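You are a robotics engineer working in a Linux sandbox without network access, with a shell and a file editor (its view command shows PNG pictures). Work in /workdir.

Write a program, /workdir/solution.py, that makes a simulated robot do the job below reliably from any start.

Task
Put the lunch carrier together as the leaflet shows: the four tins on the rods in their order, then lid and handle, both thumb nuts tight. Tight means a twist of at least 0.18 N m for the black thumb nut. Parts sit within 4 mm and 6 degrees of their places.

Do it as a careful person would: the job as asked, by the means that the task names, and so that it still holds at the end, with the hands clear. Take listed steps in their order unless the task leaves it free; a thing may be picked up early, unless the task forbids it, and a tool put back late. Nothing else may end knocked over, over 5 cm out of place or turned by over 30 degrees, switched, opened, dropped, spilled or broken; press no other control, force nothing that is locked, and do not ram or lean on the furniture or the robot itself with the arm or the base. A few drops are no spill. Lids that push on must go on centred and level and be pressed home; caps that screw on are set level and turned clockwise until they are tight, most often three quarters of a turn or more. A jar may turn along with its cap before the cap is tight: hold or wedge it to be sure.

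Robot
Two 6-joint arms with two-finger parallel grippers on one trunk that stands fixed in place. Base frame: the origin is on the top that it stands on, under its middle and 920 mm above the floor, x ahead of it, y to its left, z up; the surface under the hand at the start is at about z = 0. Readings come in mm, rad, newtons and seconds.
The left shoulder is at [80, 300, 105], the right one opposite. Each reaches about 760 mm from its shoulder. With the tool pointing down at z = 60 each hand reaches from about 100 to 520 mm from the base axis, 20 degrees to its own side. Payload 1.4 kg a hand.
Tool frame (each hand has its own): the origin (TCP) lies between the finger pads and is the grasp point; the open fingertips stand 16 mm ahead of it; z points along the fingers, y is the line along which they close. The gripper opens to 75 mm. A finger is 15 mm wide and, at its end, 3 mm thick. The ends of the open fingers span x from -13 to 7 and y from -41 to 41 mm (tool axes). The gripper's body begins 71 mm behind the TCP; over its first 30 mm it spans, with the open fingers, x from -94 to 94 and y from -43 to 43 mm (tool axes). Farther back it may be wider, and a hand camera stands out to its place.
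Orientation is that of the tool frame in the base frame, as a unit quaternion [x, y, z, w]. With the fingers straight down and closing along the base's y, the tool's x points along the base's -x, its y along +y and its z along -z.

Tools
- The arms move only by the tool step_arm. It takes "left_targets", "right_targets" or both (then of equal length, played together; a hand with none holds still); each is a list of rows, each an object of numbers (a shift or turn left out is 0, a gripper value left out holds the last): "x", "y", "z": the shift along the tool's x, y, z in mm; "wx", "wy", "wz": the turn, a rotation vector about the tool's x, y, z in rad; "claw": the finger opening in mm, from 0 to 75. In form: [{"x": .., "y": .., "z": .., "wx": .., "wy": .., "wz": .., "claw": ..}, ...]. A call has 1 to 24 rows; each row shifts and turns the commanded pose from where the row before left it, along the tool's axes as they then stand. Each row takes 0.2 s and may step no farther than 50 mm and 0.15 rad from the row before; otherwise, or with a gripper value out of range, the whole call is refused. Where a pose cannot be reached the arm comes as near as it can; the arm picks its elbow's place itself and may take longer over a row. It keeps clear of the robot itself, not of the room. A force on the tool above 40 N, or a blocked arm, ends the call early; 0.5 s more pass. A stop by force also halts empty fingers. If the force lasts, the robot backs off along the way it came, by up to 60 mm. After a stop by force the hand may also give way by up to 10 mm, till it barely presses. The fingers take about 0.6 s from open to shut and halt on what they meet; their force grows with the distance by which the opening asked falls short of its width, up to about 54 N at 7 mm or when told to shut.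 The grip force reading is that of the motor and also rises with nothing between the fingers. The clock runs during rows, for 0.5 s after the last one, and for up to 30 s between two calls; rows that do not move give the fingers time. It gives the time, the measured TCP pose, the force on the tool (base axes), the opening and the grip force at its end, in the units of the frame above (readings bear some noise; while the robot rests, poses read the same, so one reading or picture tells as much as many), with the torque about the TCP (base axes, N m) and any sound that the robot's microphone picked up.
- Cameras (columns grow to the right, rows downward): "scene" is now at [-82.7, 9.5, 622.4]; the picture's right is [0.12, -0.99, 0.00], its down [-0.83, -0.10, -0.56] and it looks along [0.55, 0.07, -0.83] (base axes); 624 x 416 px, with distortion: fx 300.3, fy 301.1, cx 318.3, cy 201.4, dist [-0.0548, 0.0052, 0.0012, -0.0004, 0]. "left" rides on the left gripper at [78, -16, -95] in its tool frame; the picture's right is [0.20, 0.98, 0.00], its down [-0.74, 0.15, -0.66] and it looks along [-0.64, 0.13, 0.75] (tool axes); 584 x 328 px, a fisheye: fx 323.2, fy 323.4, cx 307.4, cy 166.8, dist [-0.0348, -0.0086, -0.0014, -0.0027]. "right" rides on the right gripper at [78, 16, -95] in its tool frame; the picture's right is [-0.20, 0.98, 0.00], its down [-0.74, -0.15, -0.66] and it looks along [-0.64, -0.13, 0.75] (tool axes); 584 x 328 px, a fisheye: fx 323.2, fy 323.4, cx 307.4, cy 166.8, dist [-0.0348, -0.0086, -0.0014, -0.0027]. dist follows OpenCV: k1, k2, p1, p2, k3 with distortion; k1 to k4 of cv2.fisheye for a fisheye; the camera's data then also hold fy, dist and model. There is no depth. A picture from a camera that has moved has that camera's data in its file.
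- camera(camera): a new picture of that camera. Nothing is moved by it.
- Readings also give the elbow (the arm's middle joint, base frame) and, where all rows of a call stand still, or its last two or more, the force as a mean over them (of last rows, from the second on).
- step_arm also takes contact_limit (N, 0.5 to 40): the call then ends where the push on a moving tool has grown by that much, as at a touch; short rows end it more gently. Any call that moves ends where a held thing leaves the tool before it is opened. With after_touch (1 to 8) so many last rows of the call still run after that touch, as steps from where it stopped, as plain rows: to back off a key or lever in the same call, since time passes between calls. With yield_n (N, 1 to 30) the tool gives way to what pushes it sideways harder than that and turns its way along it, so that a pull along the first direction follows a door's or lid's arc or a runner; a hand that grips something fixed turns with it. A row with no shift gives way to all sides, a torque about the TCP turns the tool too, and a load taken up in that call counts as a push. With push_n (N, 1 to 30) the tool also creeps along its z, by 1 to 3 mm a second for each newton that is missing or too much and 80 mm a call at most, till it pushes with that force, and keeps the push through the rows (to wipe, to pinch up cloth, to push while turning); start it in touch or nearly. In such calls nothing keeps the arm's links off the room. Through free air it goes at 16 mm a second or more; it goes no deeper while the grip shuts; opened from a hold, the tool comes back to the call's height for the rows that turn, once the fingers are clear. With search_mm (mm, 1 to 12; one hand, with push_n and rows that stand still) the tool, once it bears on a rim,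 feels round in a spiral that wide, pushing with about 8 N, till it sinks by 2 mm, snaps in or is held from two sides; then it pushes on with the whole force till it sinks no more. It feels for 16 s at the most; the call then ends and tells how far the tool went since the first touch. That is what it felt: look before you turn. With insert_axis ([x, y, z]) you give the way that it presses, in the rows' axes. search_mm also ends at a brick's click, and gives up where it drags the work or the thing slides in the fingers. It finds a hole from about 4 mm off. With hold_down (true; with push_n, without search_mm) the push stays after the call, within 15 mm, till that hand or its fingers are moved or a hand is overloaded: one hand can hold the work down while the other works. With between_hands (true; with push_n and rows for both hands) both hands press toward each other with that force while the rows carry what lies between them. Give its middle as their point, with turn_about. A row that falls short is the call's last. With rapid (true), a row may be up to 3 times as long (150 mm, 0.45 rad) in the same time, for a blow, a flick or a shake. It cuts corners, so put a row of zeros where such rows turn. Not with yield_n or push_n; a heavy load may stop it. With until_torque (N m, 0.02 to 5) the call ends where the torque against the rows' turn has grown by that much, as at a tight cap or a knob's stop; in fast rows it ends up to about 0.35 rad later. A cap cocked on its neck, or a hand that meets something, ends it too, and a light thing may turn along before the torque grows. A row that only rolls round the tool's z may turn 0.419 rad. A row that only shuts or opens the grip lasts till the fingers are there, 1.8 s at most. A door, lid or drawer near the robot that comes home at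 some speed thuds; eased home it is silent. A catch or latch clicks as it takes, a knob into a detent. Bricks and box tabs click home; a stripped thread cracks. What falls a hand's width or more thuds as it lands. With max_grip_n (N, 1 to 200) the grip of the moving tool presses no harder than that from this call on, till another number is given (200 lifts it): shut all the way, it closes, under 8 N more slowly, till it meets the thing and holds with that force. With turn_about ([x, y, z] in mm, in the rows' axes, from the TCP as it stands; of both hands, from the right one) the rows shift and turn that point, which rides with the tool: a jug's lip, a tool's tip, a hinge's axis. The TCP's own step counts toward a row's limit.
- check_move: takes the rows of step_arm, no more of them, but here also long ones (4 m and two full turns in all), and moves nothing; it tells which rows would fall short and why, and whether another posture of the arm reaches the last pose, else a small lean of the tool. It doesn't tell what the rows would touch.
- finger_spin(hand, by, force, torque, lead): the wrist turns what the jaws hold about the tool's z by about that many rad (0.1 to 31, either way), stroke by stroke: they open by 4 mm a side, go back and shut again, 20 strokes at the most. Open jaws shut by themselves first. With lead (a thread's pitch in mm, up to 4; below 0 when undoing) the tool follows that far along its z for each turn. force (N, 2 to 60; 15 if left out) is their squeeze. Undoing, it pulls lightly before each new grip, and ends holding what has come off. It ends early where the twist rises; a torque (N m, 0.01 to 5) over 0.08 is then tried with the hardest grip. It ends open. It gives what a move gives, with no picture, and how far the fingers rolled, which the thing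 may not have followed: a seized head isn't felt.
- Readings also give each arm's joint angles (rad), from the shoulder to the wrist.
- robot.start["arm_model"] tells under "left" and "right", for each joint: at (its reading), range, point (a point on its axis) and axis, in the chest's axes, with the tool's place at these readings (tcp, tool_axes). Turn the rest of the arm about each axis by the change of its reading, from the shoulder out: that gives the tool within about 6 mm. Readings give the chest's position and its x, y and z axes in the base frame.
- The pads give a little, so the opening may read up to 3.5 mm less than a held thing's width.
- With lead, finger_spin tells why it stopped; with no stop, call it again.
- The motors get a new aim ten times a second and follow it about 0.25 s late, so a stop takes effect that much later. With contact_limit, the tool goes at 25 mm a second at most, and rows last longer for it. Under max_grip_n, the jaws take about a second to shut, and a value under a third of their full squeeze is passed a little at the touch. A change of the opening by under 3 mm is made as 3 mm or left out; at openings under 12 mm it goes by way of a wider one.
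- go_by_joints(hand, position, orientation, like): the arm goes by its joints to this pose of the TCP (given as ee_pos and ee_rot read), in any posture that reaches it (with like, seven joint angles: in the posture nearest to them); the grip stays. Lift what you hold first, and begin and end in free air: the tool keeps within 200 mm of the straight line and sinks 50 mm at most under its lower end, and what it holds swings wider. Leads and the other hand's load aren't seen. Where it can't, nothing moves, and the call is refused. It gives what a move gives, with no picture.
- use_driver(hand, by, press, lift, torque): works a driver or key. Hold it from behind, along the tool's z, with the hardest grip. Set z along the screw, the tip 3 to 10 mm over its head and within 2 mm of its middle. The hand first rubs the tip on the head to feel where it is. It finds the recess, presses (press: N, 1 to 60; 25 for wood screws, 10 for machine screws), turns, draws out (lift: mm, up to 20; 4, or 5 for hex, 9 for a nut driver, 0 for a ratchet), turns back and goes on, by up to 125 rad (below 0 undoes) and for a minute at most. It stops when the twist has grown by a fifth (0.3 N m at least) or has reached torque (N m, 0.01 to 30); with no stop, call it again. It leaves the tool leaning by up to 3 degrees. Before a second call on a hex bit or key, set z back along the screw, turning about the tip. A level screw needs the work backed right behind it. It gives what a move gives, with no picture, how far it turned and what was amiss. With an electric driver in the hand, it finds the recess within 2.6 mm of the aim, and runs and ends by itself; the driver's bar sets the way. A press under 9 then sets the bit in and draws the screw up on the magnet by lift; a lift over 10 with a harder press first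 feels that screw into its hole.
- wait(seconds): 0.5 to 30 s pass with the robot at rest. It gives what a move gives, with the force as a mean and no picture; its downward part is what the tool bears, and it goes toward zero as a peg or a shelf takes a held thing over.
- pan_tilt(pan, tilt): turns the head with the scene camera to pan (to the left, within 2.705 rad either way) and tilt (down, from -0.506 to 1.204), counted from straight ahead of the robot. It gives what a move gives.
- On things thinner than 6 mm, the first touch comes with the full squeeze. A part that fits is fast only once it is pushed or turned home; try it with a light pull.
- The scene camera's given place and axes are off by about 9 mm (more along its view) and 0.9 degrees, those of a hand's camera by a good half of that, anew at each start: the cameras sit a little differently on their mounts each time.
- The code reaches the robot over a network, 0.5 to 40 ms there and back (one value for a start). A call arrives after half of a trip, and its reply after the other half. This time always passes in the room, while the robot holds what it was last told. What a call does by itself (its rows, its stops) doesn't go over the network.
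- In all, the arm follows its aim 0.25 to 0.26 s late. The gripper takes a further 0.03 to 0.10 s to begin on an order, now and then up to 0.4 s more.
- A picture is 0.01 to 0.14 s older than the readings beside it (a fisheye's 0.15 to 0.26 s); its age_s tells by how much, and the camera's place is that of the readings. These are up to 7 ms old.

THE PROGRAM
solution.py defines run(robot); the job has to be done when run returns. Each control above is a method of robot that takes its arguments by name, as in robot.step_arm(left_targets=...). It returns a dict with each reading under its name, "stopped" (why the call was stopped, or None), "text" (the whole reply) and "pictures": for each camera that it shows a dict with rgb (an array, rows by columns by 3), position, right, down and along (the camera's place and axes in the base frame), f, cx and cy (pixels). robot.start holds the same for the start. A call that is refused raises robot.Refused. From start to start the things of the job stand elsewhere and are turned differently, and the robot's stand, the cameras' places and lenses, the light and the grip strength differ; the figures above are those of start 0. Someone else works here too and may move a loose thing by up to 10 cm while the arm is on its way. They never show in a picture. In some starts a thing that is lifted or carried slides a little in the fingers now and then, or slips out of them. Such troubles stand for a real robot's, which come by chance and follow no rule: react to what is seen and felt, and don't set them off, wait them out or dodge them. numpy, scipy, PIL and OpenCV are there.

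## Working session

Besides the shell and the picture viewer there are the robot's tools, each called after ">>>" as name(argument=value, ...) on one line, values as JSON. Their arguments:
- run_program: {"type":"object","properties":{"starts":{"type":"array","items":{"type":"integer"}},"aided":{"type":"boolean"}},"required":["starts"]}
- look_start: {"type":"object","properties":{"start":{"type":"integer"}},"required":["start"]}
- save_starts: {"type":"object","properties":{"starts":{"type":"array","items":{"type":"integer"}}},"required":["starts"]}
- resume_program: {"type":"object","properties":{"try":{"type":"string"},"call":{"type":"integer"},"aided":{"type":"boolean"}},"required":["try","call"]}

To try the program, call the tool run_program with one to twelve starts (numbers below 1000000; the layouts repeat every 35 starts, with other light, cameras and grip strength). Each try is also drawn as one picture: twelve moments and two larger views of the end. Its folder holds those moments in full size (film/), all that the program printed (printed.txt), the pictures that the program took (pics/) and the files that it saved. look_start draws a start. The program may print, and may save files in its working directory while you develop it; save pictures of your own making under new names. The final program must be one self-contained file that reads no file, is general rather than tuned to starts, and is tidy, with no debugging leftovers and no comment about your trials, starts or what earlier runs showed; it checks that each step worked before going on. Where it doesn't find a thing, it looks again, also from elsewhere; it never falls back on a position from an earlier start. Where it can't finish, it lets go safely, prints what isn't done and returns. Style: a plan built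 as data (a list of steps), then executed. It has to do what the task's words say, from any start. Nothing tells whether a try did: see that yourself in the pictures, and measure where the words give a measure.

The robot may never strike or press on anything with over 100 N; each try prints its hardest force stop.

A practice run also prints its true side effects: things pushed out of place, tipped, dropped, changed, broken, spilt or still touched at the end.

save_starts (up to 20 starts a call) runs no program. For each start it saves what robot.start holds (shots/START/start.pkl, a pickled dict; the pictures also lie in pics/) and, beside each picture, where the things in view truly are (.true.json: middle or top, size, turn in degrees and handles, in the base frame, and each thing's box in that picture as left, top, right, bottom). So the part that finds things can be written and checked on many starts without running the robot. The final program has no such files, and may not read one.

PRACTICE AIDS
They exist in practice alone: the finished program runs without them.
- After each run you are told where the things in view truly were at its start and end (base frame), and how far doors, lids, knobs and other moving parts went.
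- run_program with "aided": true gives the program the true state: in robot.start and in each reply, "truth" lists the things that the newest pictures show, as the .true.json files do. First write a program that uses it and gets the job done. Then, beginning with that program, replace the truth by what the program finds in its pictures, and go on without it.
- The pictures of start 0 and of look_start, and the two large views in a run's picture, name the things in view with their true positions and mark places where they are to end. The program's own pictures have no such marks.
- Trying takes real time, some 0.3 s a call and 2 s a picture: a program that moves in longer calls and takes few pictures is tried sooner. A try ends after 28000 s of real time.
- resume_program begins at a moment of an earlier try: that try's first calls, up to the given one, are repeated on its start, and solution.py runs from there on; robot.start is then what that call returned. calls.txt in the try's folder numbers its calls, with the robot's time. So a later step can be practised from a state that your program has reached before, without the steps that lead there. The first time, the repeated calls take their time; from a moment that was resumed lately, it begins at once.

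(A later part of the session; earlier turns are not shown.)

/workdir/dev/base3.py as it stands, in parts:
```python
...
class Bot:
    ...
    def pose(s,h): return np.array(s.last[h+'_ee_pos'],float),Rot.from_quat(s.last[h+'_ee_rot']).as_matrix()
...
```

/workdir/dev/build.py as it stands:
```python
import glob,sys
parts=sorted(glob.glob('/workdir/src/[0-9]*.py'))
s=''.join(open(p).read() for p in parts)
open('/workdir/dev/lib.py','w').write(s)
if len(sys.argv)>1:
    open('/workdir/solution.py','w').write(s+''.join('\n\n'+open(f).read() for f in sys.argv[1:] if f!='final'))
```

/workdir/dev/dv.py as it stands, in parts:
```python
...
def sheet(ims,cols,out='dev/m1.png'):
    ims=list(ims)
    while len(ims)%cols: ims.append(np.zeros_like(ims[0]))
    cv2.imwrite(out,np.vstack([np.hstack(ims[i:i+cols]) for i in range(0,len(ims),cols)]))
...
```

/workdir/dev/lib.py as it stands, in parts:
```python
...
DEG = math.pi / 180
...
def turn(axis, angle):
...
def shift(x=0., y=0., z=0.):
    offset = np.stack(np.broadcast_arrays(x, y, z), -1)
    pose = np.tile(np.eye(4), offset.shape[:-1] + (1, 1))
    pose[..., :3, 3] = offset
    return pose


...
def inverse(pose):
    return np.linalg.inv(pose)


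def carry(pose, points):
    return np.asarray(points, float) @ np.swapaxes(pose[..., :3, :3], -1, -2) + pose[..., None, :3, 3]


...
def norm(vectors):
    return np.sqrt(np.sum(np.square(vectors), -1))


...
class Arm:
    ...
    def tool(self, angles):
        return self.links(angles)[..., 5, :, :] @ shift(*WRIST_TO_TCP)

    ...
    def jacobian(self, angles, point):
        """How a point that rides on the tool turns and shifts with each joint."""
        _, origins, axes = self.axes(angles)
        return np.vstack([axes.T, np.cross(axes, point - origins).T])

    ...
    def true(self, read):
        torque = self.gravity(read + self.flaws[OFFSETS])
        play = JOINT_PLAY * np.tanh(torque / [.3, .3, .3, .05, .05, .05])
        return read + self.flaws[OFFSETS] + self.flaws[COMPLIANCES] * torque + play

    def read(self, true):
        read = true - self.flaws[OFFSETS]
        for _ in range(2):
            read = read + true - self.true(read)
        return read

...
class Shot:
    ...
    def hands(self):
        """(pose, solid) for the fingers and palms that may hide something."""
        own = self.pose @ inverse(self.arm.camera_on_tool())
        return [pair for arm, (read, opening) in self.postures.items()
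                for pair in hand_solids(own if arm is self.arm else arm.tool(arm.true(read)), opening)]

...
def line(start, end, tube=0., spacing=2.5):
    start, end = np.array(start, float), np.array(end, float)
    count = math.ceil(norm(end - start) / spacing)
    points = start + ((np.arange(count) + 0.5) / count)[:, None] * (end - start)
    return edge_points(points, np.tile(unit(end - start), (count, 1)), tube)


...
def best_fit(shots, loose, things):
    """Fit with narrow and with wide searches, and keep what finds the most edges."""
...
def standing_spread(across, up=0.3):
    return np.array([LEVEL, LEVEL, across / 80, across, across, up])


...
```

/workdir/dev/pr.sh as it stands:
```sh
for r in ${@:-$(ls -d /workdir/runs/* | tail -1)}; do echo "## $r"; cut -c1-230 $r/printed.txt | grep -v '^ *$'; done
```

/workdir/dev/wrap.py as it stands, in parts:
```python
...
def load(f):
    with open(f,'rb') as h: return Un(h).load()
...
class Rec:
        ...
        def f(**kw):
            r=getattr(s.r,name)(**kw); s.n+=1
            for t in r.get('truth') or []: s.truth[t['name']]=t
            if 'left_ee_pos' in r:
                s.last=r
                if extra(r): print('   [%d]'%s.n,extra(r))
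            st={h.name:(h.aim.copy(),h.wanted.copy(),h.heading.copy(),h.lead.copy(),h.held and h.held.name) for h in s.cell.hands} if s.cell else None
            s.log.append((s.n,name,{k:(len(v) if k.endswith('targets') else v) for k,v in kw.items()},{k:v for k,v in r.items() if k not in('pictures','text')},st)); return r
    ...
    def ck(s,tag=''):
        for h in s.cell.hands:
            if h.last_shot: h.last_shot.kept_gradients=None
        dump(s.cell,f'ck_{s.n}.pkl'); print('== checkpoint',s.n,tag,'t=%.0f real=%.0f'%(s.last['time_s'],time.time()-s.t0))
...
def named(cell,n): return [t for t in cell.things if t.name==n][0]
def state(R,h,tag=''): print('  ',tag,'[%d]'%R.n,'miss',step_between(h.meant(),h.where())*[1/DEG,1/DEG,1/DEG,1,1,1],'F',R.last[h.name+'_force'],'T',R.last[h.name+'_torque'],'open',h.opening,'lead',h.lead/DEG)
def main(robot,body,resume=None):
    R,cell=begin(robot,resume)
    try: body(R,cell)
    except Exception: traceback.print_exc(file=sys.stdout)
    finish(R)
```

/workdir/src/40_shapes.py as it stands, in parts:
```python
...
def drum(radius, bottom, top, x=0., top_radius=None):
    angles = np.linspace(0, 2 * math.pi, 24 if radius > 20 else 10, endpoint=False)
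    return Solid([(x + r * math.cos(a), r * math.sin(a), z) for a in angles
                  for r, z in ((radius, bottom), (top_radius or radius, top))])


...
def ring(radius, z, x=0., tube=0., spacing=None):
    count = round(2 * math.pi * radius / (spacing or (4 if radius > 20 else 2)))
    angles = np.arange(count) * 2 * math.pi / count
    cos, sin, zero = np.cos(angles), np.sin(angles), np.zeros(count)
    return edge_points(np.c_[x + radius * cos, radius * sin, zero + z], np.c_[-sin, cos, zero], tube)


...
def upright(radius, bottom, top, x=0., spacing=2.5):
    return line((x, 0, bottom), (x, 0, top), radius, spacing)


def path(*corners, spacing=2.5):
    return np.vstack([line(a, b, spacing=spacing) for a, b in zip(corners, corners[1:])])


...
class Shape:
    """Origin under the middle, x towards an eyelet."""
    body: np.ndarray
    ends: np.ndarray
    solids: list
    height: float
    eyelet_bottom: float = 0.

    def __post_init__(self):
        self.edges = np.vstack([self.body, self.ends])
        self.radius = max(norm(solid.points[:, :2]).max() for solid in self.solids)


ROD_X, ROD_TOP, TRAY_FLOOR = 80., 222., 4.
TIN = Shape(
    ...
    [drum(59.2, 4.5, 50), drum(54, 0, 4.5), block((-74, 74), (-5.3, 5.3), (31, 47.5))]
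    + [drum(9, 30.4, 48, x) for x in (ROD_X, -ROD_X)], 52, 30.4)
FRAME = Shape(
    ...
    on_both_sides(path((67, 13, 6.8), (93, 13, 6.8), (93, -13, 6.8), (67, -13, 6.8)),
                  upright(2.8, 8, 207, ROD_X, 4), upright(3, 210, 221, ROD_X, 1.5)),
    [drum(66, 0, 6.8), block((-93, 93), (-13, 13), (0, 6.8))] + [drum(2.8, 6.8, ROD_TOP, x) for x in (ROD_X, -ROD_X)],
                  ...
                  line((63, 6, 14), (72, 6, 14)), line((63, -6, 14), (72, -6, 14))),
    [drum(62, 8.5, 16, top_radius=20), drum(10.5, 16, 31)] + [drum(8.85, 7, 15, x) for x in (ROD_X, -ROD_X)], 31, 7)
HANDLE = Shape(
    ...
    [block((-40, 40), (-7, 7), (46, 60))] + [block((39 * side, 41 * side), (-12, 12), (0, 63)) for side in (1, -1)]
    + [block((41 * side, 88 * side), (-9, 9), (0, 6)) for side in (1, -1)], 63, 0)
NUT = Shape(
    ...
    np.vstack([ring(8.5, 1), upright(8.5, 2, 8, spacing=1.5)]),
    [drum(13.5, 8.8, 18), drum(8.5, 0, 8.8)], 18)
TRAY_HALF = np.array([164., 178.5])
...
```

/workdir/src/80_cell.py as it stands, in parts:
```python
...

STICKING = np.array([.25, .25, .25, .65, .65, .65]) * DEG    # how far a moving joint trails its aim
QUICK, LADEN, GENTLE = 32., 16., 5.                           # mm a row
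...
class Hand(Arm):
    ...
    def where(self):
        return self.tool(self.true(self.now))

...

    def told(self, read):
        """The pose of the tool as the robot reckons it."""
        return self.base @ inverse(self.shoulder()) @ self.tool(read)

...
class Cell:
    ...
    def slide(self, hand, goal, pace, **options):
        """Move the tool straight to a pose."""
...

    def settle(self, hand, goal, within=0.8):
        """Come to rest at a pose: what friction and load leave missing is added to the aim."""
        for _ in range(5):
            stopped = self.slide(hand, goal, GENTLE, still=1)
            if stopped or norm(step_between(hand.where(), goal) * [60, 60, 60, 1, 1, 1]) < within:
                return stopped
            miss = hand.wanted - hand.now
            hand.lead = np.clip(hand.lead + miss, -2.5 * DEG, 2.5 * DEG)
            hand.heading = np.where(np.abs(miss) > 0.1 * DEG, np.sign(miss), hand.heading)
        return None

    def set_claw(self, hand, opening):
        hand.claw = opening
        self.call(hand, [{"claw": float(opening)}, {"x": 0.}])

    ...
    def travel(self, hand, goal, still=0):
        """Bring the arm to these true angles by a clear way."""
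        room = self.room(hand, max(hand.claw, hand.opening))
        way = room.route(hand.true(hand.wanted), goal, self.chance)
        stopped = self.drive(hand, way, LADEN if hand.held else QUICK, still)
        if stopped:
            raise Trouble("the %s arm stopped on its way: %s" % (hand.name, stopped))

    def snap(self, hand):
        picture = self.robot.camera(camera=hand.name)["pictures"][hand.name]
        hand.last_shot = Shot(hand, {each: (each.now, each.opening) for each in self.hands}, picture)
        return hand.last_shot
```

View /workdir/dev/m1.png

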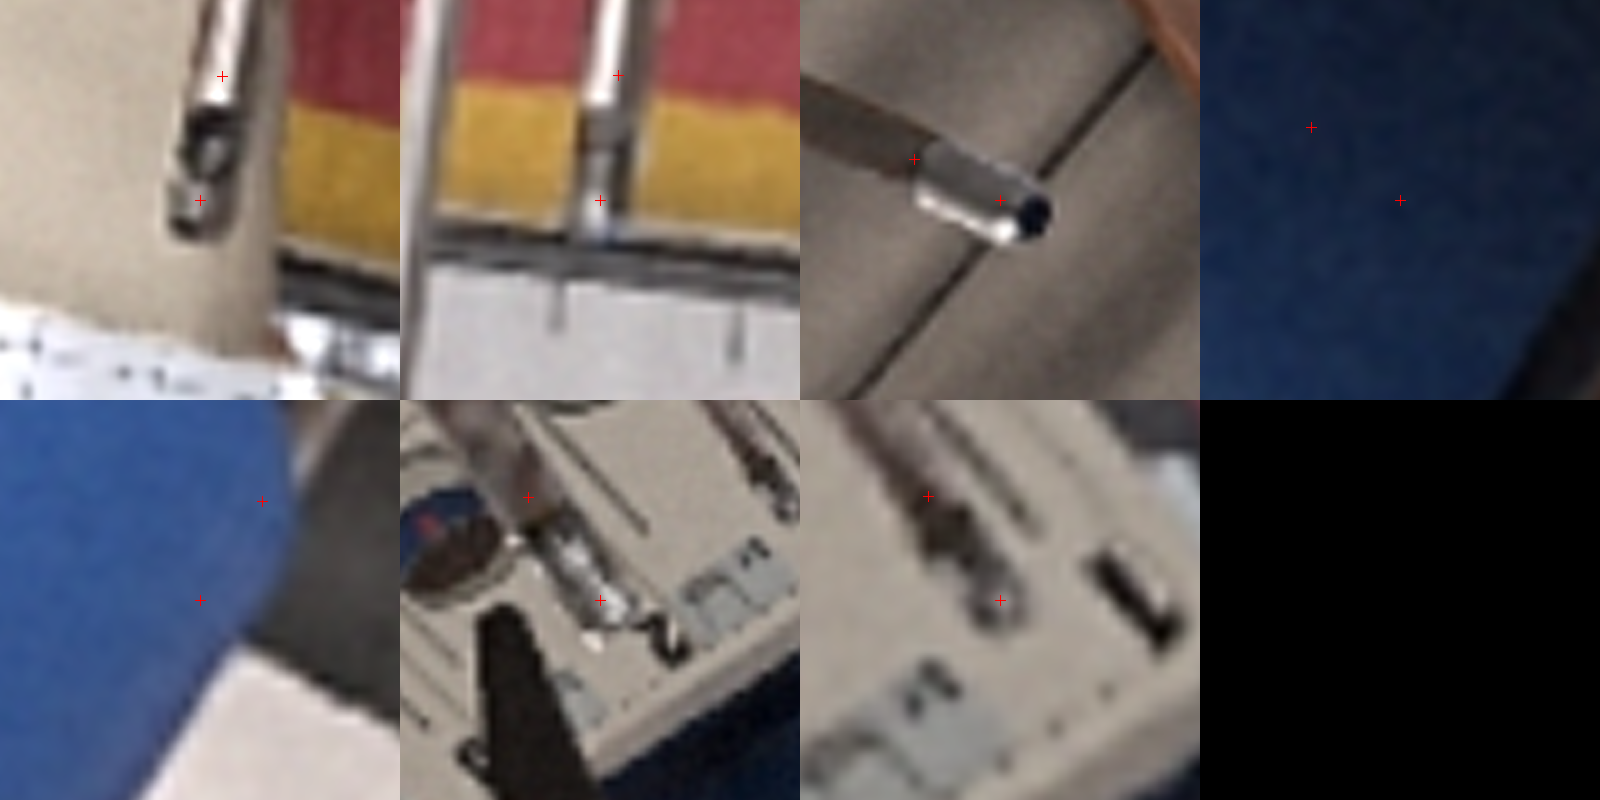

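```bash
cd /workdir && cat >> dev/dv.py <<'E'
def plot(x,ys,title='',size=(300,260),line=False,xl=None,yl=None):
    im=np.full((size[1],size[0],3),255,np.uint8); x=np.asarray(x,float); ys=np.atleast_2d(np.asarray(ys,float))
    xl=xl or (x.min(),x.max()); yl=yl or (np.nanmin(ys),np.nanmax(ys)); f=lambda a,b:(int(35+(a-xl[0])/(xl[1]-xl[0]+1e-9)*(size[0]-45)),int(size[1]-20-(b-yl[0])/(yl[1]-yl[0]+1e-9)*(size[1]-40)))
    cv2.line(im,f(xl[0],0),f(xl[1],0),(200,200,200)); cv2.line(im,f(0,yl[0]),f(0,yl[1]),(200,200,200))
    for y,c in zip(ys,[(200,0,0),(0,150,0),(0,0,220),(0,150,200),(150,0,150),(0,0,0)]):
        P=[f(a,b) for a,b in zip(x,y)]
        for p in P: cv2.circle(im,p,2,c,-1)
        if line: cv2.polylines(im,[np.array(P)],False,c)
    for t,p in ((title,(60,12)),('%.2f'%yl[1],(0,24)),('%.2f'%yl[0],(0,size[1]-20)),('%.2f'%xl[0],(30,size[1]-5)),('%.2f'%xl[1],(size[0]-45,size[1]-5))): cv2.putText(im,t,p,0,.4,(0,0,0))
    return im
E
cat > dev/t22.py <<'E'
from wrap import *
from dv import plot,sheet
D=load('runs/013_start5/ident.pkl'); ims=[]
for i,n in enumerate((1,3,6)):
    d=[x for x in D if x[0]==n]; dq=np.array([x[3] for x in d])/DEG; e=np.array([x[4] for x in d])/DEG
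    for j in range(6): ims.append(plot(dq[:,j],e[:,j],f'rows {n} J{j+1}'))
sheet(ims,6)
E
python3 dev/t22.py
```

```text
(no output)
```

View /workdir/dev/m1.png

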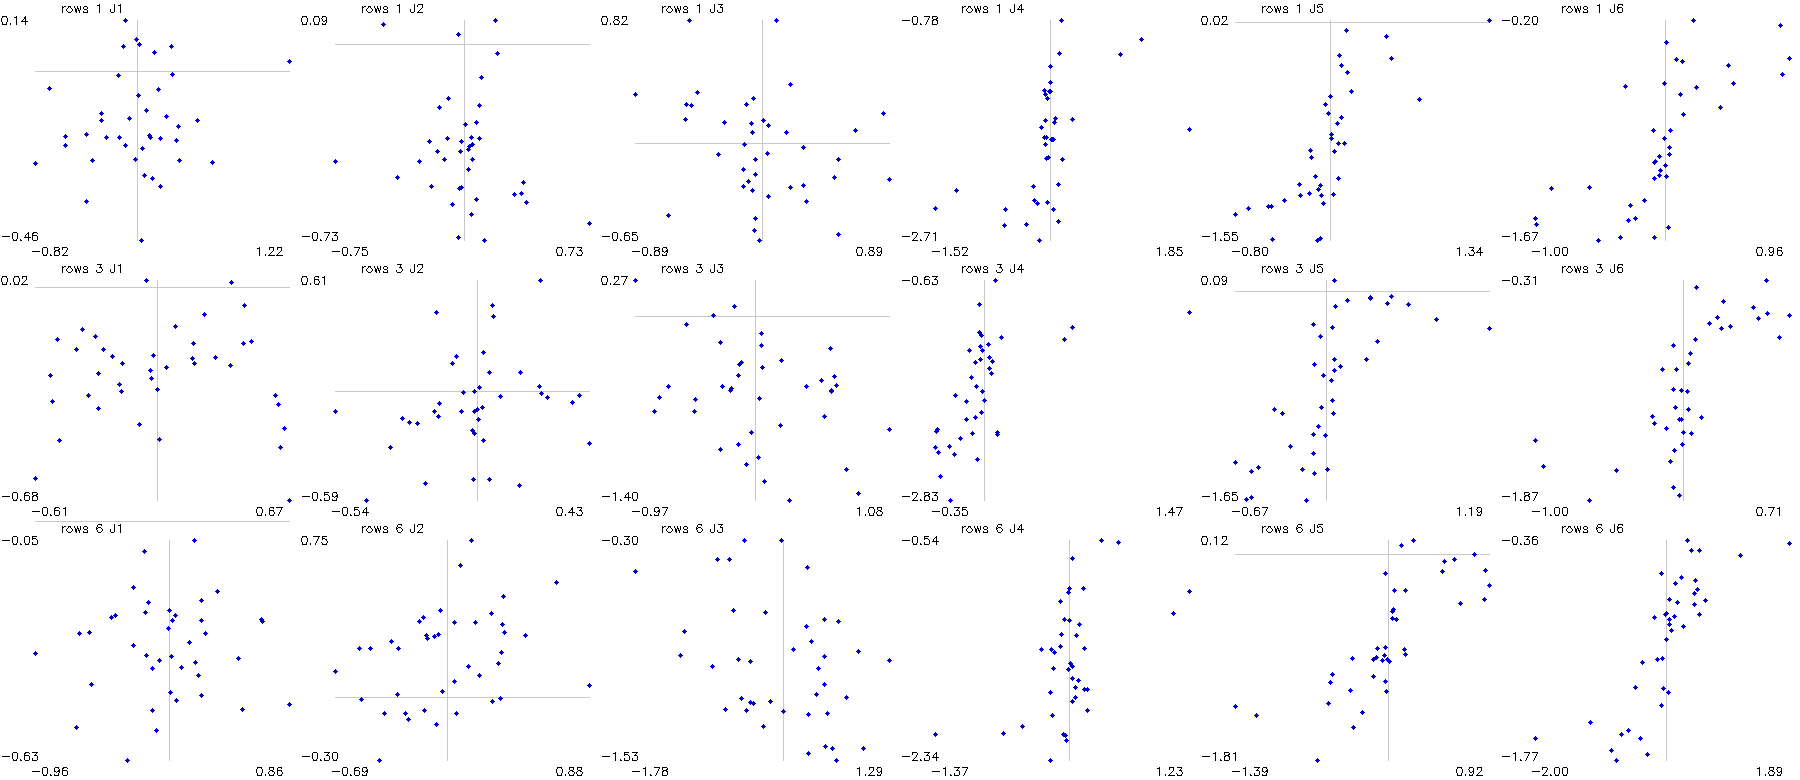

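```bash
cd /workdir && cat > dev/t22.py <<'E'
from wrap import *
from dv import plot,sheet
D=load('runs/013_start5/ident.pkl'); ims=[]
dq=np.array([x[3] for x in D])/DEG; e=np.array([x[4] for x in D])/DEG; da=np.array([x[2] for x in D])/DEG
for j in range(4): ims.append(plot(np.arange(len(D)),[e[:,j],np.cumsum(dq[:,j])-2],f'J{j+1} blue e, green q',size=(1500,300),line=True))
sheet(ims,1)
E
python3 dev/t22.py
```

```text
(no output)
```

View /workdir/dev/m1.png

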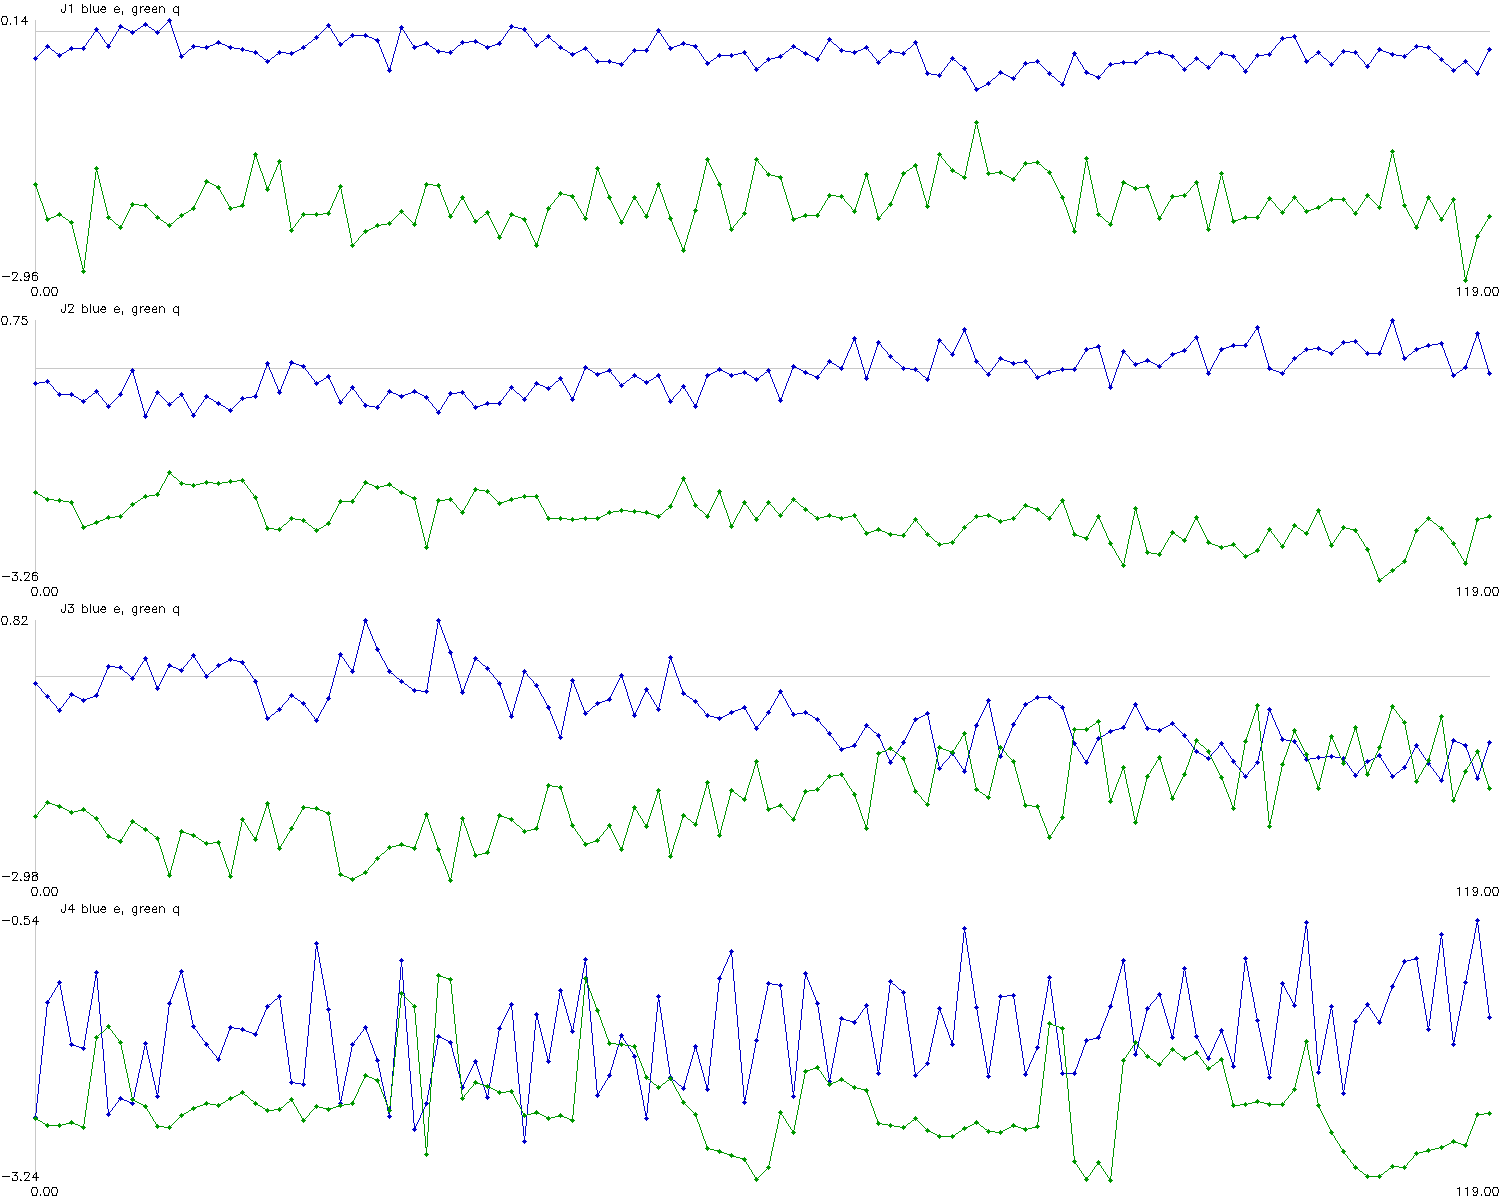

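```bash
cd /workdir && python3 - <<'E'
s=open('src/40_shapes.py').read()
s=s.replace("upright(2.8, 8, 207, ROD_X, 4), upright(3, 210, 221, ROD_X, 1.5)),","upright(2.8, 8, 209, ROD_X, 4), upright(3, 212, 220.5, ROD_X, 1.5), ring(1.9, ROD_TOP, ROD_X, spacing=0.7)),")
open('src/40_shapes.py','w').write(s)
s=open('src/80_cell.py').read()
s=s.replace("[.25, .25, .25, .65, .65, .65]","[.05, .12, .05, .6, .6, .62]")
a=s.index('    def settle('); b=s.index('    def set_claw')
s=s[:a]+'''    def settle(self, hand, goal, within=1., rounds=12):
        """Come to rest at a pose: what friction and load leave missing is added to the aim. Returns the miss left."""
        marks = hand.marks()
        for _ in range(rounds):
            if self.slide(hand, goal, GENTLE, still=1):
                break
            if norm((carry(hand.where(), marks) - carry(goal, marks)) * [1, 1, 0.5]).max() < within:
                break
            miss = hand.wanted - hand.now
            hand.lead = np.clip(hand.lead + 0.7 * miss, -4 * DEG, 4 * DEG)
            hand.heading = np.where(np.abs(miss) > 0.15 * DEG, np.sign(miss), hand.heading)
        return norm((carry(hand.where(), marks) - carry(goal, marks))[:, :2]).max()

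'''+s[b:]
s=s.replace('''    def told(self''','''    def marks(self):
        """The points that have to be placed well, in the tool's axes: a held thing's holes, or the fingertips."""
        return carry(inverse(self.grip), self.held.shape.holes) if self.held else np.array([[0, 0, 10.]])

    def told(self''')
open('src/80_cell.py','w').write(s)
s=open('src/40_shapes.py').read()
s=s.replace("    eyelet_bottom: float = 0.\n","    holes: np.ndarray = None    # the lower mouths of the holes for the rods\n")
s=s.replace("ROD_X, ROD_TOP, TRAY_FLOOR =","def eyelets(z):\n    return np.array([[ROD_X, 0, z], [-ROD_X, 0, z]])\n\n\nROD_X, ROD_TOP, TRAY_FLOOR =")
s=s.replace("], 52, 30.4)","], 52, eyelets(30.4))").replace("], 31, 7)","], 31, eyelets(7))").replace("], 63, 0)","], 63, eyelets(0))").replace("drum(8.5, 0, 8.8)], 18)","drum(8.5, 0, 8.8)], 18, np.zeros((1, 3)))")
open('src/40_shapes.py','w').write(s)
E
python3 dev/build.py
cat > solution.py <<'E'
import sys; sys.path.insert(0,'/workdir/dev')
from wrap import *
def off(t,F): return (carry(inverse(F.pose)@t.pose,t.shape.holes)*[1,1,1]-np.sign(carry(inverse(F.pose)@t.pose,t.shape.holes)[:,:1])*[80,0,0]-[0,0,222]).ravel()
def body(R,cell):
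    h,o=cell.hands; t=named(cell,'blue tin'); F=cell.stack[0]; k,st=cell.extra
    goal=lambda gap,d=(0,0):F.pose@shift(*d,222+gap-30.4)@turn(Z,k*math.pi)@h.grip
    def measure(n=4):
        S=[]
        for q in st[::-1][:n]:
            if norm(q-o.true(o.wanted))>.01: cell.travel(o,q,still=3)
            S.append(cell.snap(o))
        st[-n:]=st[-n:][::-1]; S.append(cell.snap(h)); print('  before',off(t,F))
        lib.best_fit(S,{t:np.r_[[2*DEG]*3,3,3,3],F:standing_spread(3,3)},cell.things); h.grip=inverse(t.pose)@h.where(); print('  off',off(t,F))
    n=R.n; print('settle',cell.settle(h,goal(6)),R.n-n); measure(); R.ck()
    for d in ((0,0),(0,2),(2,0),(0,3.2),(-3.2,0),(0,-4.5)):
        n=R.n; print('--',d,'settle',cell.settle(h,goal(3,d),.8),R.n-n,off(t,F)); state(R,h)
        for gap in (-4,-10,-16):
            s=cell.slide(h,goal(gap,d),3,still=1,contact_limit=8); print('    ',gap,s,off(t,F),R.last['left_force'])
            if s: break
        measure(2)
        cell.slide(h,goal(8,d),4,still=1); measure(3)
def run(robot): main(robot,body,('011_start5',101))
E
```

```text
(no output)
```

>>> resume_program(try="011_start5", call=101)

```text
start 5: the program ran to its end; ended at 405 s after 129 calls; force stops 0; side effects: lc bean is still touched; picture: runs/014_start5/film.png
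truly, at the start (base frame, mm): lunch carrier frame middle [355.0, 94.0, 111.0], turned -6.0 degrees; blue bean tin middle [500.0, 483.0, 30.0], turned -84.0 degrees; white rice tin middle [271.0, -277.0, 30.0], turned -102.0 degrees; red stew tin middle [284.0, 464.0, 30.0], turned -87.0 degrees; green salad tin middle [403.0, 344.0, 30.0], turned -85.0 degrees; lunch carrier lid middle [448.0, -306.0, 20.0], turned -96.0 degrees; carrying handle middle [460.0, -141.0, 36.0], turned -9.0 degrees; black thumb nut middle [324.0, -105.0, 13.0], turned 81.0 degrees; black thumb nut middle [265.0, -154.0, 13.0], turned 81.0 degrees; carrier parts tray middle [379.0, -234.0, 7.0], turned -99.0 degrees; food tin tray middle [398.0, 409.0, 7.0], turned -85.0 degrees; leaflet middle [780.0, -171.0, 133.0], turned -92.0 degrees
truly, at the end (base frame, mm): lunch carrier frame middle [355.0, 94.0, 111.0], turned -6.0 degrees; blue bean tin middle [365.0, 102.0, 220.0], turned 174.0 degrees; white rice tin middle [271.0, -277.0, 30.0], turned -102.0 degrees; red stew tin middle [284.0, 464.0, 30.0], turned -87.0 degrees; green salad tin middle [403.0, 344.0, 30.0], turned -85.0 degrees; lunch carrier lid middle [448.0, -306.0, 20.0], turned -96.0 degrees; carrying handle middle [460.0, -141.0, 36.0], turned -9.0 degrees; black thumb nut middle [324.0, -105.0, 13.0], turned 81.0 degrees; black thumb nut middle [265.0, -154.0, 13.0], turned 81.0 degrees; carrier parts tray middle [379.0, -234.0, 7.0], turned -99.0 degrees; food tin tray middle [398.0, 409.0, 7.0], turned -85.0 degrees
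6] sup 0.71 0.66
  off [-12.11   0.39   4.45 -13.47   2.12 -16.31]
  before [-7.1  -7.46  9.27 -7.16 -6.27  4.84]
   fit#12 [230] blue tin (377.4 92.0 196.8 yaw -6.59 tilt 3.23) moved [ 0.26 -1.39  0.4 ] [ 2.14  0.68 -1.17] sup 0.67 0.59
   fit#12 [230] frame (365.9 83.9 3.8 yaw 172.64 tilt 0.00) moved [0.   0.   0.05] [-0.53 -1.15  4.47] sup 0.76 0.69
  off [-8.73 -9.84  5.49 -8.96 -7.71 -2.71]
```

```bash
cd /workdir && bash dev/pr.sh | tr -s ' '
```

```text
## /workdir/runs/014_start5
settle 0.994689070329432 2
 before [-0.95 0.39 6.15 -0.95 0.97 5.91]
 fit#0 [114] blue tin (366.5 84.3 198.6 yaw -6.36 tilt 0.19) moved [ 0.11 -0.04 0.45] [0.71 0.4 0.86] sup 0.67 0.63
 fit#0 [114] frame (365.8 84.3 1.4 yaw 172.85 tilt 0.00) moved [ 0. -0. -0.13] [ 0.94 -0.54 1.26] sup 0.81 0.72
 off [-0.59 -1.27 5.78 -0.6 0.92 5.48]
== checkpoint 114 t=229 real=35
-- (0, 0) settle 0.649196087228844 1 [ 0.22 0.61 3.17 0.22 -0.02 3.02]
 [115] miss [-0.1 -0.04 -0.23 -0.07 -0.31 0.02] F [3.2, -0.8, -0.3] T [0.32, 0.02, 0.07] open 4.6 lead [-0.11 -0.52 0.15 -2.02 -0.84 -0.94]
 -4 None [-0.49 0.94 -3.95 -0.5 0.27 -4.28] [6.3, -2.7, 2.2]
 -10 None [ 0.29 0.67 -9.89 0.29 0.01 -10.45] [5.8, -2.1, 0.7]
 -16 None [ -1.2 1. -15.72 -1.2 0.28 -16.22] [6.9, -2.2, 1.5]
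 before [ -0.97 0.89 -15.71 -0.98 0.16 -16.2 ]
 fit#1 [123] blue tin (366.7 83.4 176.8 yaw -7.17 tilt 0.32) moved [-0.19 0.23 0.24] [-0.04 -0.13 -0.26] sup 0.64 0.57
 fit#1 [123] frame (365.7 84.4 1.9 yaw 172.62 tilt 0.00) moved [ 0. 0. -0.24] [-0.14 0.08 0.5 ] sup 0.78 0.79
 off [ -1.21 0.31 -16.75 -1.21 0.9 -16.69]
 before [0.81 0.67 8.34 0.81 0.19 8.5 ]
 fit#2 [131] blue tin (365.1 83.4 202.3 yaw -7.64 tilt 0.17) moved [-0.05 -0.18 -0.09] [ 0.36 -0.54 0.4 ] sup 0.64 0.61
 fit#2 [131] frame (365.7 83.7 3.6 yaw 172.75 tilt 0.00) moved [0. 0. 0.13] [ 0.01 -0.65 1.65] sup 0.81 0.74
 off [ 0.58 0.81 7.35 0.58 -0.27 7. ]
-- (0, 2) settle 0.4928110970536283 3 [-0.44 1.77 3.33 -0.44 2.16 2.63]
 [134] miss [-0.11 -0.24 0.14 0.2 0.08 -0.03] F [5.1, -1.5, 0.8] T [0.3, 0.05, -0.08] open 4.6 lead [-0.19 -0.22 -0.14 -1.98 -0.95 -1.04]
 -4 None [-0.39 1.48 -4.2 -0.39 2.02 -4.53] [5.8, -1.9, 1.9]
 -10 None [ -0.4 1.29 -10.76 -0.4 1.95 -10.78] [5.8, -2.7, 2.6]
 -16 None [ -0.88 2.01 -15.14 -0.89 2.57 -16.3 ] [4.9, 0.4, 3.3]
 before [ -0.81 2.02 -15.14 -0.82 2.58 -16.3 ]
 fit#3 [141] blue tin (363.5 82.7 181.1 yaw -6.99 tilt 2.44) moved [-0.2 2.84 0.07] [-2.93 1.42 1.68] sup 0.68 0.45
 fit#3 [141] frame (364.5 84.7 4.7 yaw 171.91 tilt 0.00) moved [ 0. 0. -0.83] [-1.15 0.96 1.16] sup 0.00 0.71
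 off [ -0.42 0.24 -18.55 -0.59 3.29 -11.9 ]
 before [-0.4 1.63 8.33 -0.4 1.53 7.96]
 fit#4 [149] blue tin (365.2 82.5 203.2 yaw -8.21 tilt 1.23) moved [ 0.98 -0.66 -0.08] [ 0.4 -0.5 -1.23] sup 0.66 0.63
 fit#4 [149] frame (365.0 84.5 1.8 yaw 172.85 tilt 0.00) moved [0. 0. 0.93] [ 0.52 -0.2 -2.92] sup 0.83 0.68
 off [ 0.01 3.92 10.73 -0.03 0.98 8.93]
-- (2, 0) settle 0.5540255602731815 2 [1.87 0.54 3.43 1.87 0.31 3.26]
 [151] miss [-0.24 -0.03 -0.08 0.14 -0.36 0.13] F [2.6, -1.1, -1.8] T [0.32, -0.04, -0.01] open 4.6 lead [-0.24 -0.48 -0.03 -1.92 -0.88 -1.09]
 [152] ["stopped in row 5 (left hand): the force on the tool changed by as much as was asked; the commanded pose now lies on the row's line, as far along as the tool got"]
 -4 stopped in row 5 (left hand): the force on the tool changed by as much as was asked; the commanded pose now lies on the row's line, as far along as the tool got [1.82 3.35 1.32 1.81 3.66 0.14] [-3.7, 1.3, -5.1]
 before [2. 3.32 1.52 2. 3.48 0.32]
 fit#5 [157] blue tin (362.4 80.3 195.3 yaw -7.06 tilt 1.52) moved [-0.39 0.54 0.03] [-0.37 -0.43 1.01] sup 0.64 0.58
 fit#5 [157] frame (365.7 85.4 0.1 yaw 172.92 tilt 0.00) moved [ 0. -0. 0.07] [ 0.66 0.91 -1.66] sup 0.83 0.77
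 off [2.6 4.59 3.49 2.6 4.64 3.67]
 before [ 3.85 0.96 10.69 3.84 2.47 10.91]
 fit#6 [166] blue tin (362.5 84.5 201.7 yaw -6.62 tilt 0.28) moved [ 0.43 -0.41 -0.08] [ 0.86 0.61 -0.87] sup 0.66 0.65
 fit#6 [166] frame (365.7 84.5 0.3 yaw 172.82 tilt 0.00) moved [ 0. -0. -0.1] [-0. -0.9 0.12] sup 0.86 0.73
 off [ 3.37 -0.42 10.2 3.36 1.15 9.42]
-- (0, 3.2) settle 0.22187785856911946 12 [-0.09 3.4 3.2 -0.1 3.38 2.76]
 [178] miss [-0.12 -0.14 -0.01 0.01 -0.15 -0.07] F [5.1, -2.2, 3.8] T [0.07, 0.05, 0.03] open 4.6 lead [-0.07 -0.43 0.25 -1.23 -0.67 -0.43]
 [179] ["stopped in row 3 (left hand): the force on the tool changed by as much as was asked; the commanded pose now lies on the row's line, as far along as the tool got"]
 -4 stopped in row 3 (left hand): the force on the tool changed by as much as was asked; the commanded pose now lies on the row's line, as far along as the tool got [-0.23 3.15 2.86 -0.24 2.9 1.95] [-4.5, 2.7, -8.0]
 before [-0.12 3.07 2.81 -0.12 2.84 2.18]
 fit#7 [184] blue tin (364.9 80.8 195.5 yaw -7.12 tilt 0.44) moved [-0.47 0.27 0.14] [-0.71 -0.75 1.12] sup 0.65 0.56
 fit#7 [184] frame (365.3 84.6 1.9 yaw 172.76 tilt 0.00) moved [ 0. -0. -0.06] [-0.42 0.14 1.66] sup 0.82 0.78
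 off [-0.06 3.44 1.98 -0.06 3.78 1.92]
 before [4.78 4.33 4.81 4.75 4.03 8.05]
 fit#8 [192] blue tin (360.2 81.7 199.0 yaw -7.37 tilt 1.02) moved [ 0.6 -0.29 -0.03] [ 0.82 0.71 -0.97] sup 0.65 0.62
 fit#8 [192] frame (365.4 83.9 3.4 yaw 172.73 tilt 0.00) moved [ 0. 0. -0.02] [ 0.1 -0.74 1.49] sup 0.79 0.77
 off [4.35 3.12 2.65 4.33 2.84 5.3 ]
-- (-3.2, 0) settle 0.6221773592032898 4 [-3.54 0.52 2.84 -3.54 0.49 2.57]
 [196] miss [-0.03 -0.09 -0.01 0.24 -0.53 -0.29] F [3.2, -1.8, -2.0] T [0.27, -0.17, 0.01] open 4.6 lead [-0.13 -0.37 -0.17 -1.8 -0.68 -0.94]
 [197] ["stopped in row 5 (left hand): the force on the tool changed by as much as was asked; the commanded pose now lies on the row's line, as far along as the tool got"]
 -4 stopped in row 5 (left hand): the force on the tool changed by as much as was asked; the commanded pose now lies on the row's line, as far along as the tool got [-4.23 1.81 -0.41 -4.24 2.68 -0.4 ] [-3.7, 2.3, -6.9]
 before [-4.24 1.69 -0.12 -4.24 2.54 -0.3 ]
 fit#9 [201] blue tin (368.1 80.5 195.7 yaw -7.02 tilt 0.95) moved [-0.36 0.11 -0.05] [-1.23 -0.48 0.91] sup 0.66 0.58
 fit#9 [201] frame (365.2 85.0 1.7 yaw 172.21 tilt 0.00) moved [ 0. -0. -0.53] [-0.15 1.13 -1.75] sup 0.00 0.63
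 off [-3.43 2.53 2.44 -3.45 4.71 2.45]
 before [-1.51 2.18 9.39 -1.51 1.04 9.32]
 fit#10 [209] blue tin (366.2 83.1 201.6 yaw -8.29 tilt 0.05) moved [ 0.16 -0.04 -0.08] [-0.32 0.05 -1. ] sup 0.64 0.58
 fit#10 [209] frame (365.3 84.8 -0.9 yaw 172.79 tilt 0.00) moved [ 0. -0. 0.59] [ 0.07 -0.17 -2.52] sup 0.85 0.71
 off [-1.06 3.06 10.92 -1.09 0.04 10.82]
-- (0, -4.5) settle 0.5443847495711601 4 [-0.42 -4.16 4.08 -0.42 -4.18 3.42]
 [213] miss [-0.1 -0.22 -0.01 0.29 -0.34 0.75] F [4.7, -1.5, 5.2] T [0.01, 0.23, -0.04] open 4.6 lead [-0.18 -0.03 -0.03 -1.7 -0.47 -0.77]
 -4 None [-1.89 -3.14 3.19 -1.92 -3.37 0.14] [2.3, 0.0, 7.7]
 -10 None [-5.78 -0.48 1.7 -5.91 -1.22 -4.69] [0.4, 0.6, 9.0]
 -16 None [-11.29 0.31 -1.58 -11.57 0.22 -10.89] [-0.3, 0.3, 3.9]
 before [-10.7 0.34 -2.55 -10.95 0.1 -11.43]
 fit#11 [221] blue tin (382.6 79.9 185.3 yaw -6.78 tilt 8.23) moved [-2.78 -3.96 0.3 ] [ 5.02 -2.55 1.48] sup 0.64 0.49
 fit#11 [221] frame (366.4 85.1 -0.7 yaw 172.60 tilt 0.00) moved [ 0. 0. -0.19] [1.11 0.21 0.16] sup 0.71 0.66
 off [-12.11 0.39 4.45 -13.47 2.12 -16.31]
 before [-7.1 -7.46 9.27 -7.16 -6.27 4.84]
 fit#12 [230] blue tin (377.4 92.0 196.8 yaw -6.59 tilt 3.23) moved [ 0.26 -1.39 0.4 ] [ 2.14 0.68 -1.17] sup 0.67 0.59
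 fit#12 [230] frame (365.9 83.9 3.8 yaw 172.64 tilt 0.00) moved [0. 0. 0.05] [-0.53 -1.15 4.47] sup 0.76 0.69
 off [-8.73 -9.84 5.49 -8.96 -7.71 -2.71]
```

```bash
cd /workdir && cat > dev/t23.py <<'E'
from wrap import *
c=load('runs/011_start5/ck_101.pkl'); h=c.hands[0]; q=h.true(h.now)
p=carry(h.tool(q)@inverse(h.grip),[[0,0,22]])[0]; J=h.jacobian(q,p)[5]; print('Jz',J)
D=load('runs/013_start5/ident.pkl'); e=np.array([x[4] for x in D])/DEG; print(e[:30].mean(0), e[:30].mean(0)/J*100)
c=load('runs/011_start5/ck_81.pkl'); h=c.hands[0]; q=h.true(h.now)
p=carry(h.tool(q)@inverse(h.grip),[[0,0,22]])[0]; J=h.jacobian(q,p)[5]; print('Jz',J)
E
python3 dev/t23.py; python3 - <<'E'
import json
for t in json.load(open('/workdir/shots/0/pics/000_scene.true.json')) if isinstance(json.load(open('/workdir/shots/0/pics/000_scene.true.json')),list) else json.load(open('/workdir/shots/0/pics/000_scene.true.json')).get('things'): print(t)
E
```

```text
Jz [   3.78 -362.32 -301.58 -101.59  -45.14  -31.65]
[-0.14 -0.37 -0.05 -1.82 -0.87 -1.01] [-3.8   0.1   0.02  1.79  1.94  3.19]
Jz [   2.93 -471.25 -351.14  -98.94   17.93  -32.08]
{'name': 'lunch carrier frame', 'centre': [407.0, 195.0, 111.0], 'size': [186.0, 132.0, 222.0], 'yaw': 31.0, 'tilt': 0, 'foot_top_z': [0.0, 222.0], 'box': [240, 83, 290, 200]}
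{'name': 'blue bean tin', 'centre': [428.0, 570.0, 30.0], 'size': [178.0, 122.0, 52.0], 'yaw': -90.0, 'tilt': 0, 'foot_top_z': [4.0, 56.0], 'box': [121, 125, 163, 169]}
{'name': 'white rice tin', 'centre': [268.0, -178.0, 30.0], 'size': [178.0, 122.0, 52.0], 'yaw': -95.0, 'tilt': 0, 'foot_top_z': [4.0, 56.0], 'box': [373, 200, 454, 256]}
{'name': 'red stew tin', 'centre': [212.0, 576.0, 30.0], 'size': [178.0, 122.0, 52.0], 'yaw': -94.0, 'tilt': 0, 'foot_top_z': [4.0, 56.0], 'box': [52, 200, 105, 241]}
{'name': 'green salad tin', 'centre': [316.0, 443.0, 30.0], 'size': [178.0, 122.0, 52.0], 'yaw': -92.0, 'tilt': 0, 'foot_top_z': [4.0, 56.0], 'box': [134, 158, 193, 209]}
{'name': 'lunch carrier lid', 'centre': [448.0, -184.0, 20.0], 'size': [178.0, 124.0, 31.0], 'yaw': -89.0, 'tilt': 0, 'foot_top_z': [4.0, 35.0], 'box': [374, 155, 440, 192]}
{'name': 'carrying handle', 'centre': [438.0, -18.0, 36.0], 'size': [184.0, 24.0, 63.0], 'yaw': -2.0, 'tilt': 0, 'foot_top_z': [4.0, 67.0], 'box': [337, 142, 354, 199]}
{'name': 'black thumb nut', 'centre': [298.0, -1.0, 13.0], 'size': [27.0, 27.0, 18.0], 'yaw': 88.0, 'tilt': 0, 'foot_top_z': [4.0, 22.0], 'box': [329, 206, 341, 217]}
{'name': 'black thumb nut', 'centre': [247.0, -57.0, 13.0], 'size': [27.0, 27.0, 18.0], 'yaw': 88.0, 'tilt': 0, 'foot_top_z': [4.0, 22.0], 'box': [351, 227, 364, 240]}
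{'name': 'carrier parts tray', 'centre': [370.0, -121.0, 7.0], 'size': [330.0, 360.0, 14.0], 'yaw': -92.0, 'tilt': 0, 'foot_top_z': [0.0, 14.0], 'box': [310, 137, 456, 270]}
{'name': 'food tin tray', 'centre': [318.0, 508.0, 7.0], 'size': [330.0, 360.0, 14.0], 'yaw': -92.0, 'tilt': 0, 'foot_top_z': [0.0, 14.0], 'box': [44, 134, 217, 253]}
{'name': 'leaflet', 'centre': [735.0, -133.0, 133.0], 'size': [420.0, 193.0, 265.0], 'yaw': -80.0, 'tilt': 0, 'foot_top_z': [0.0, 265.0], 'box': [319, 11, 478, 128]}
```

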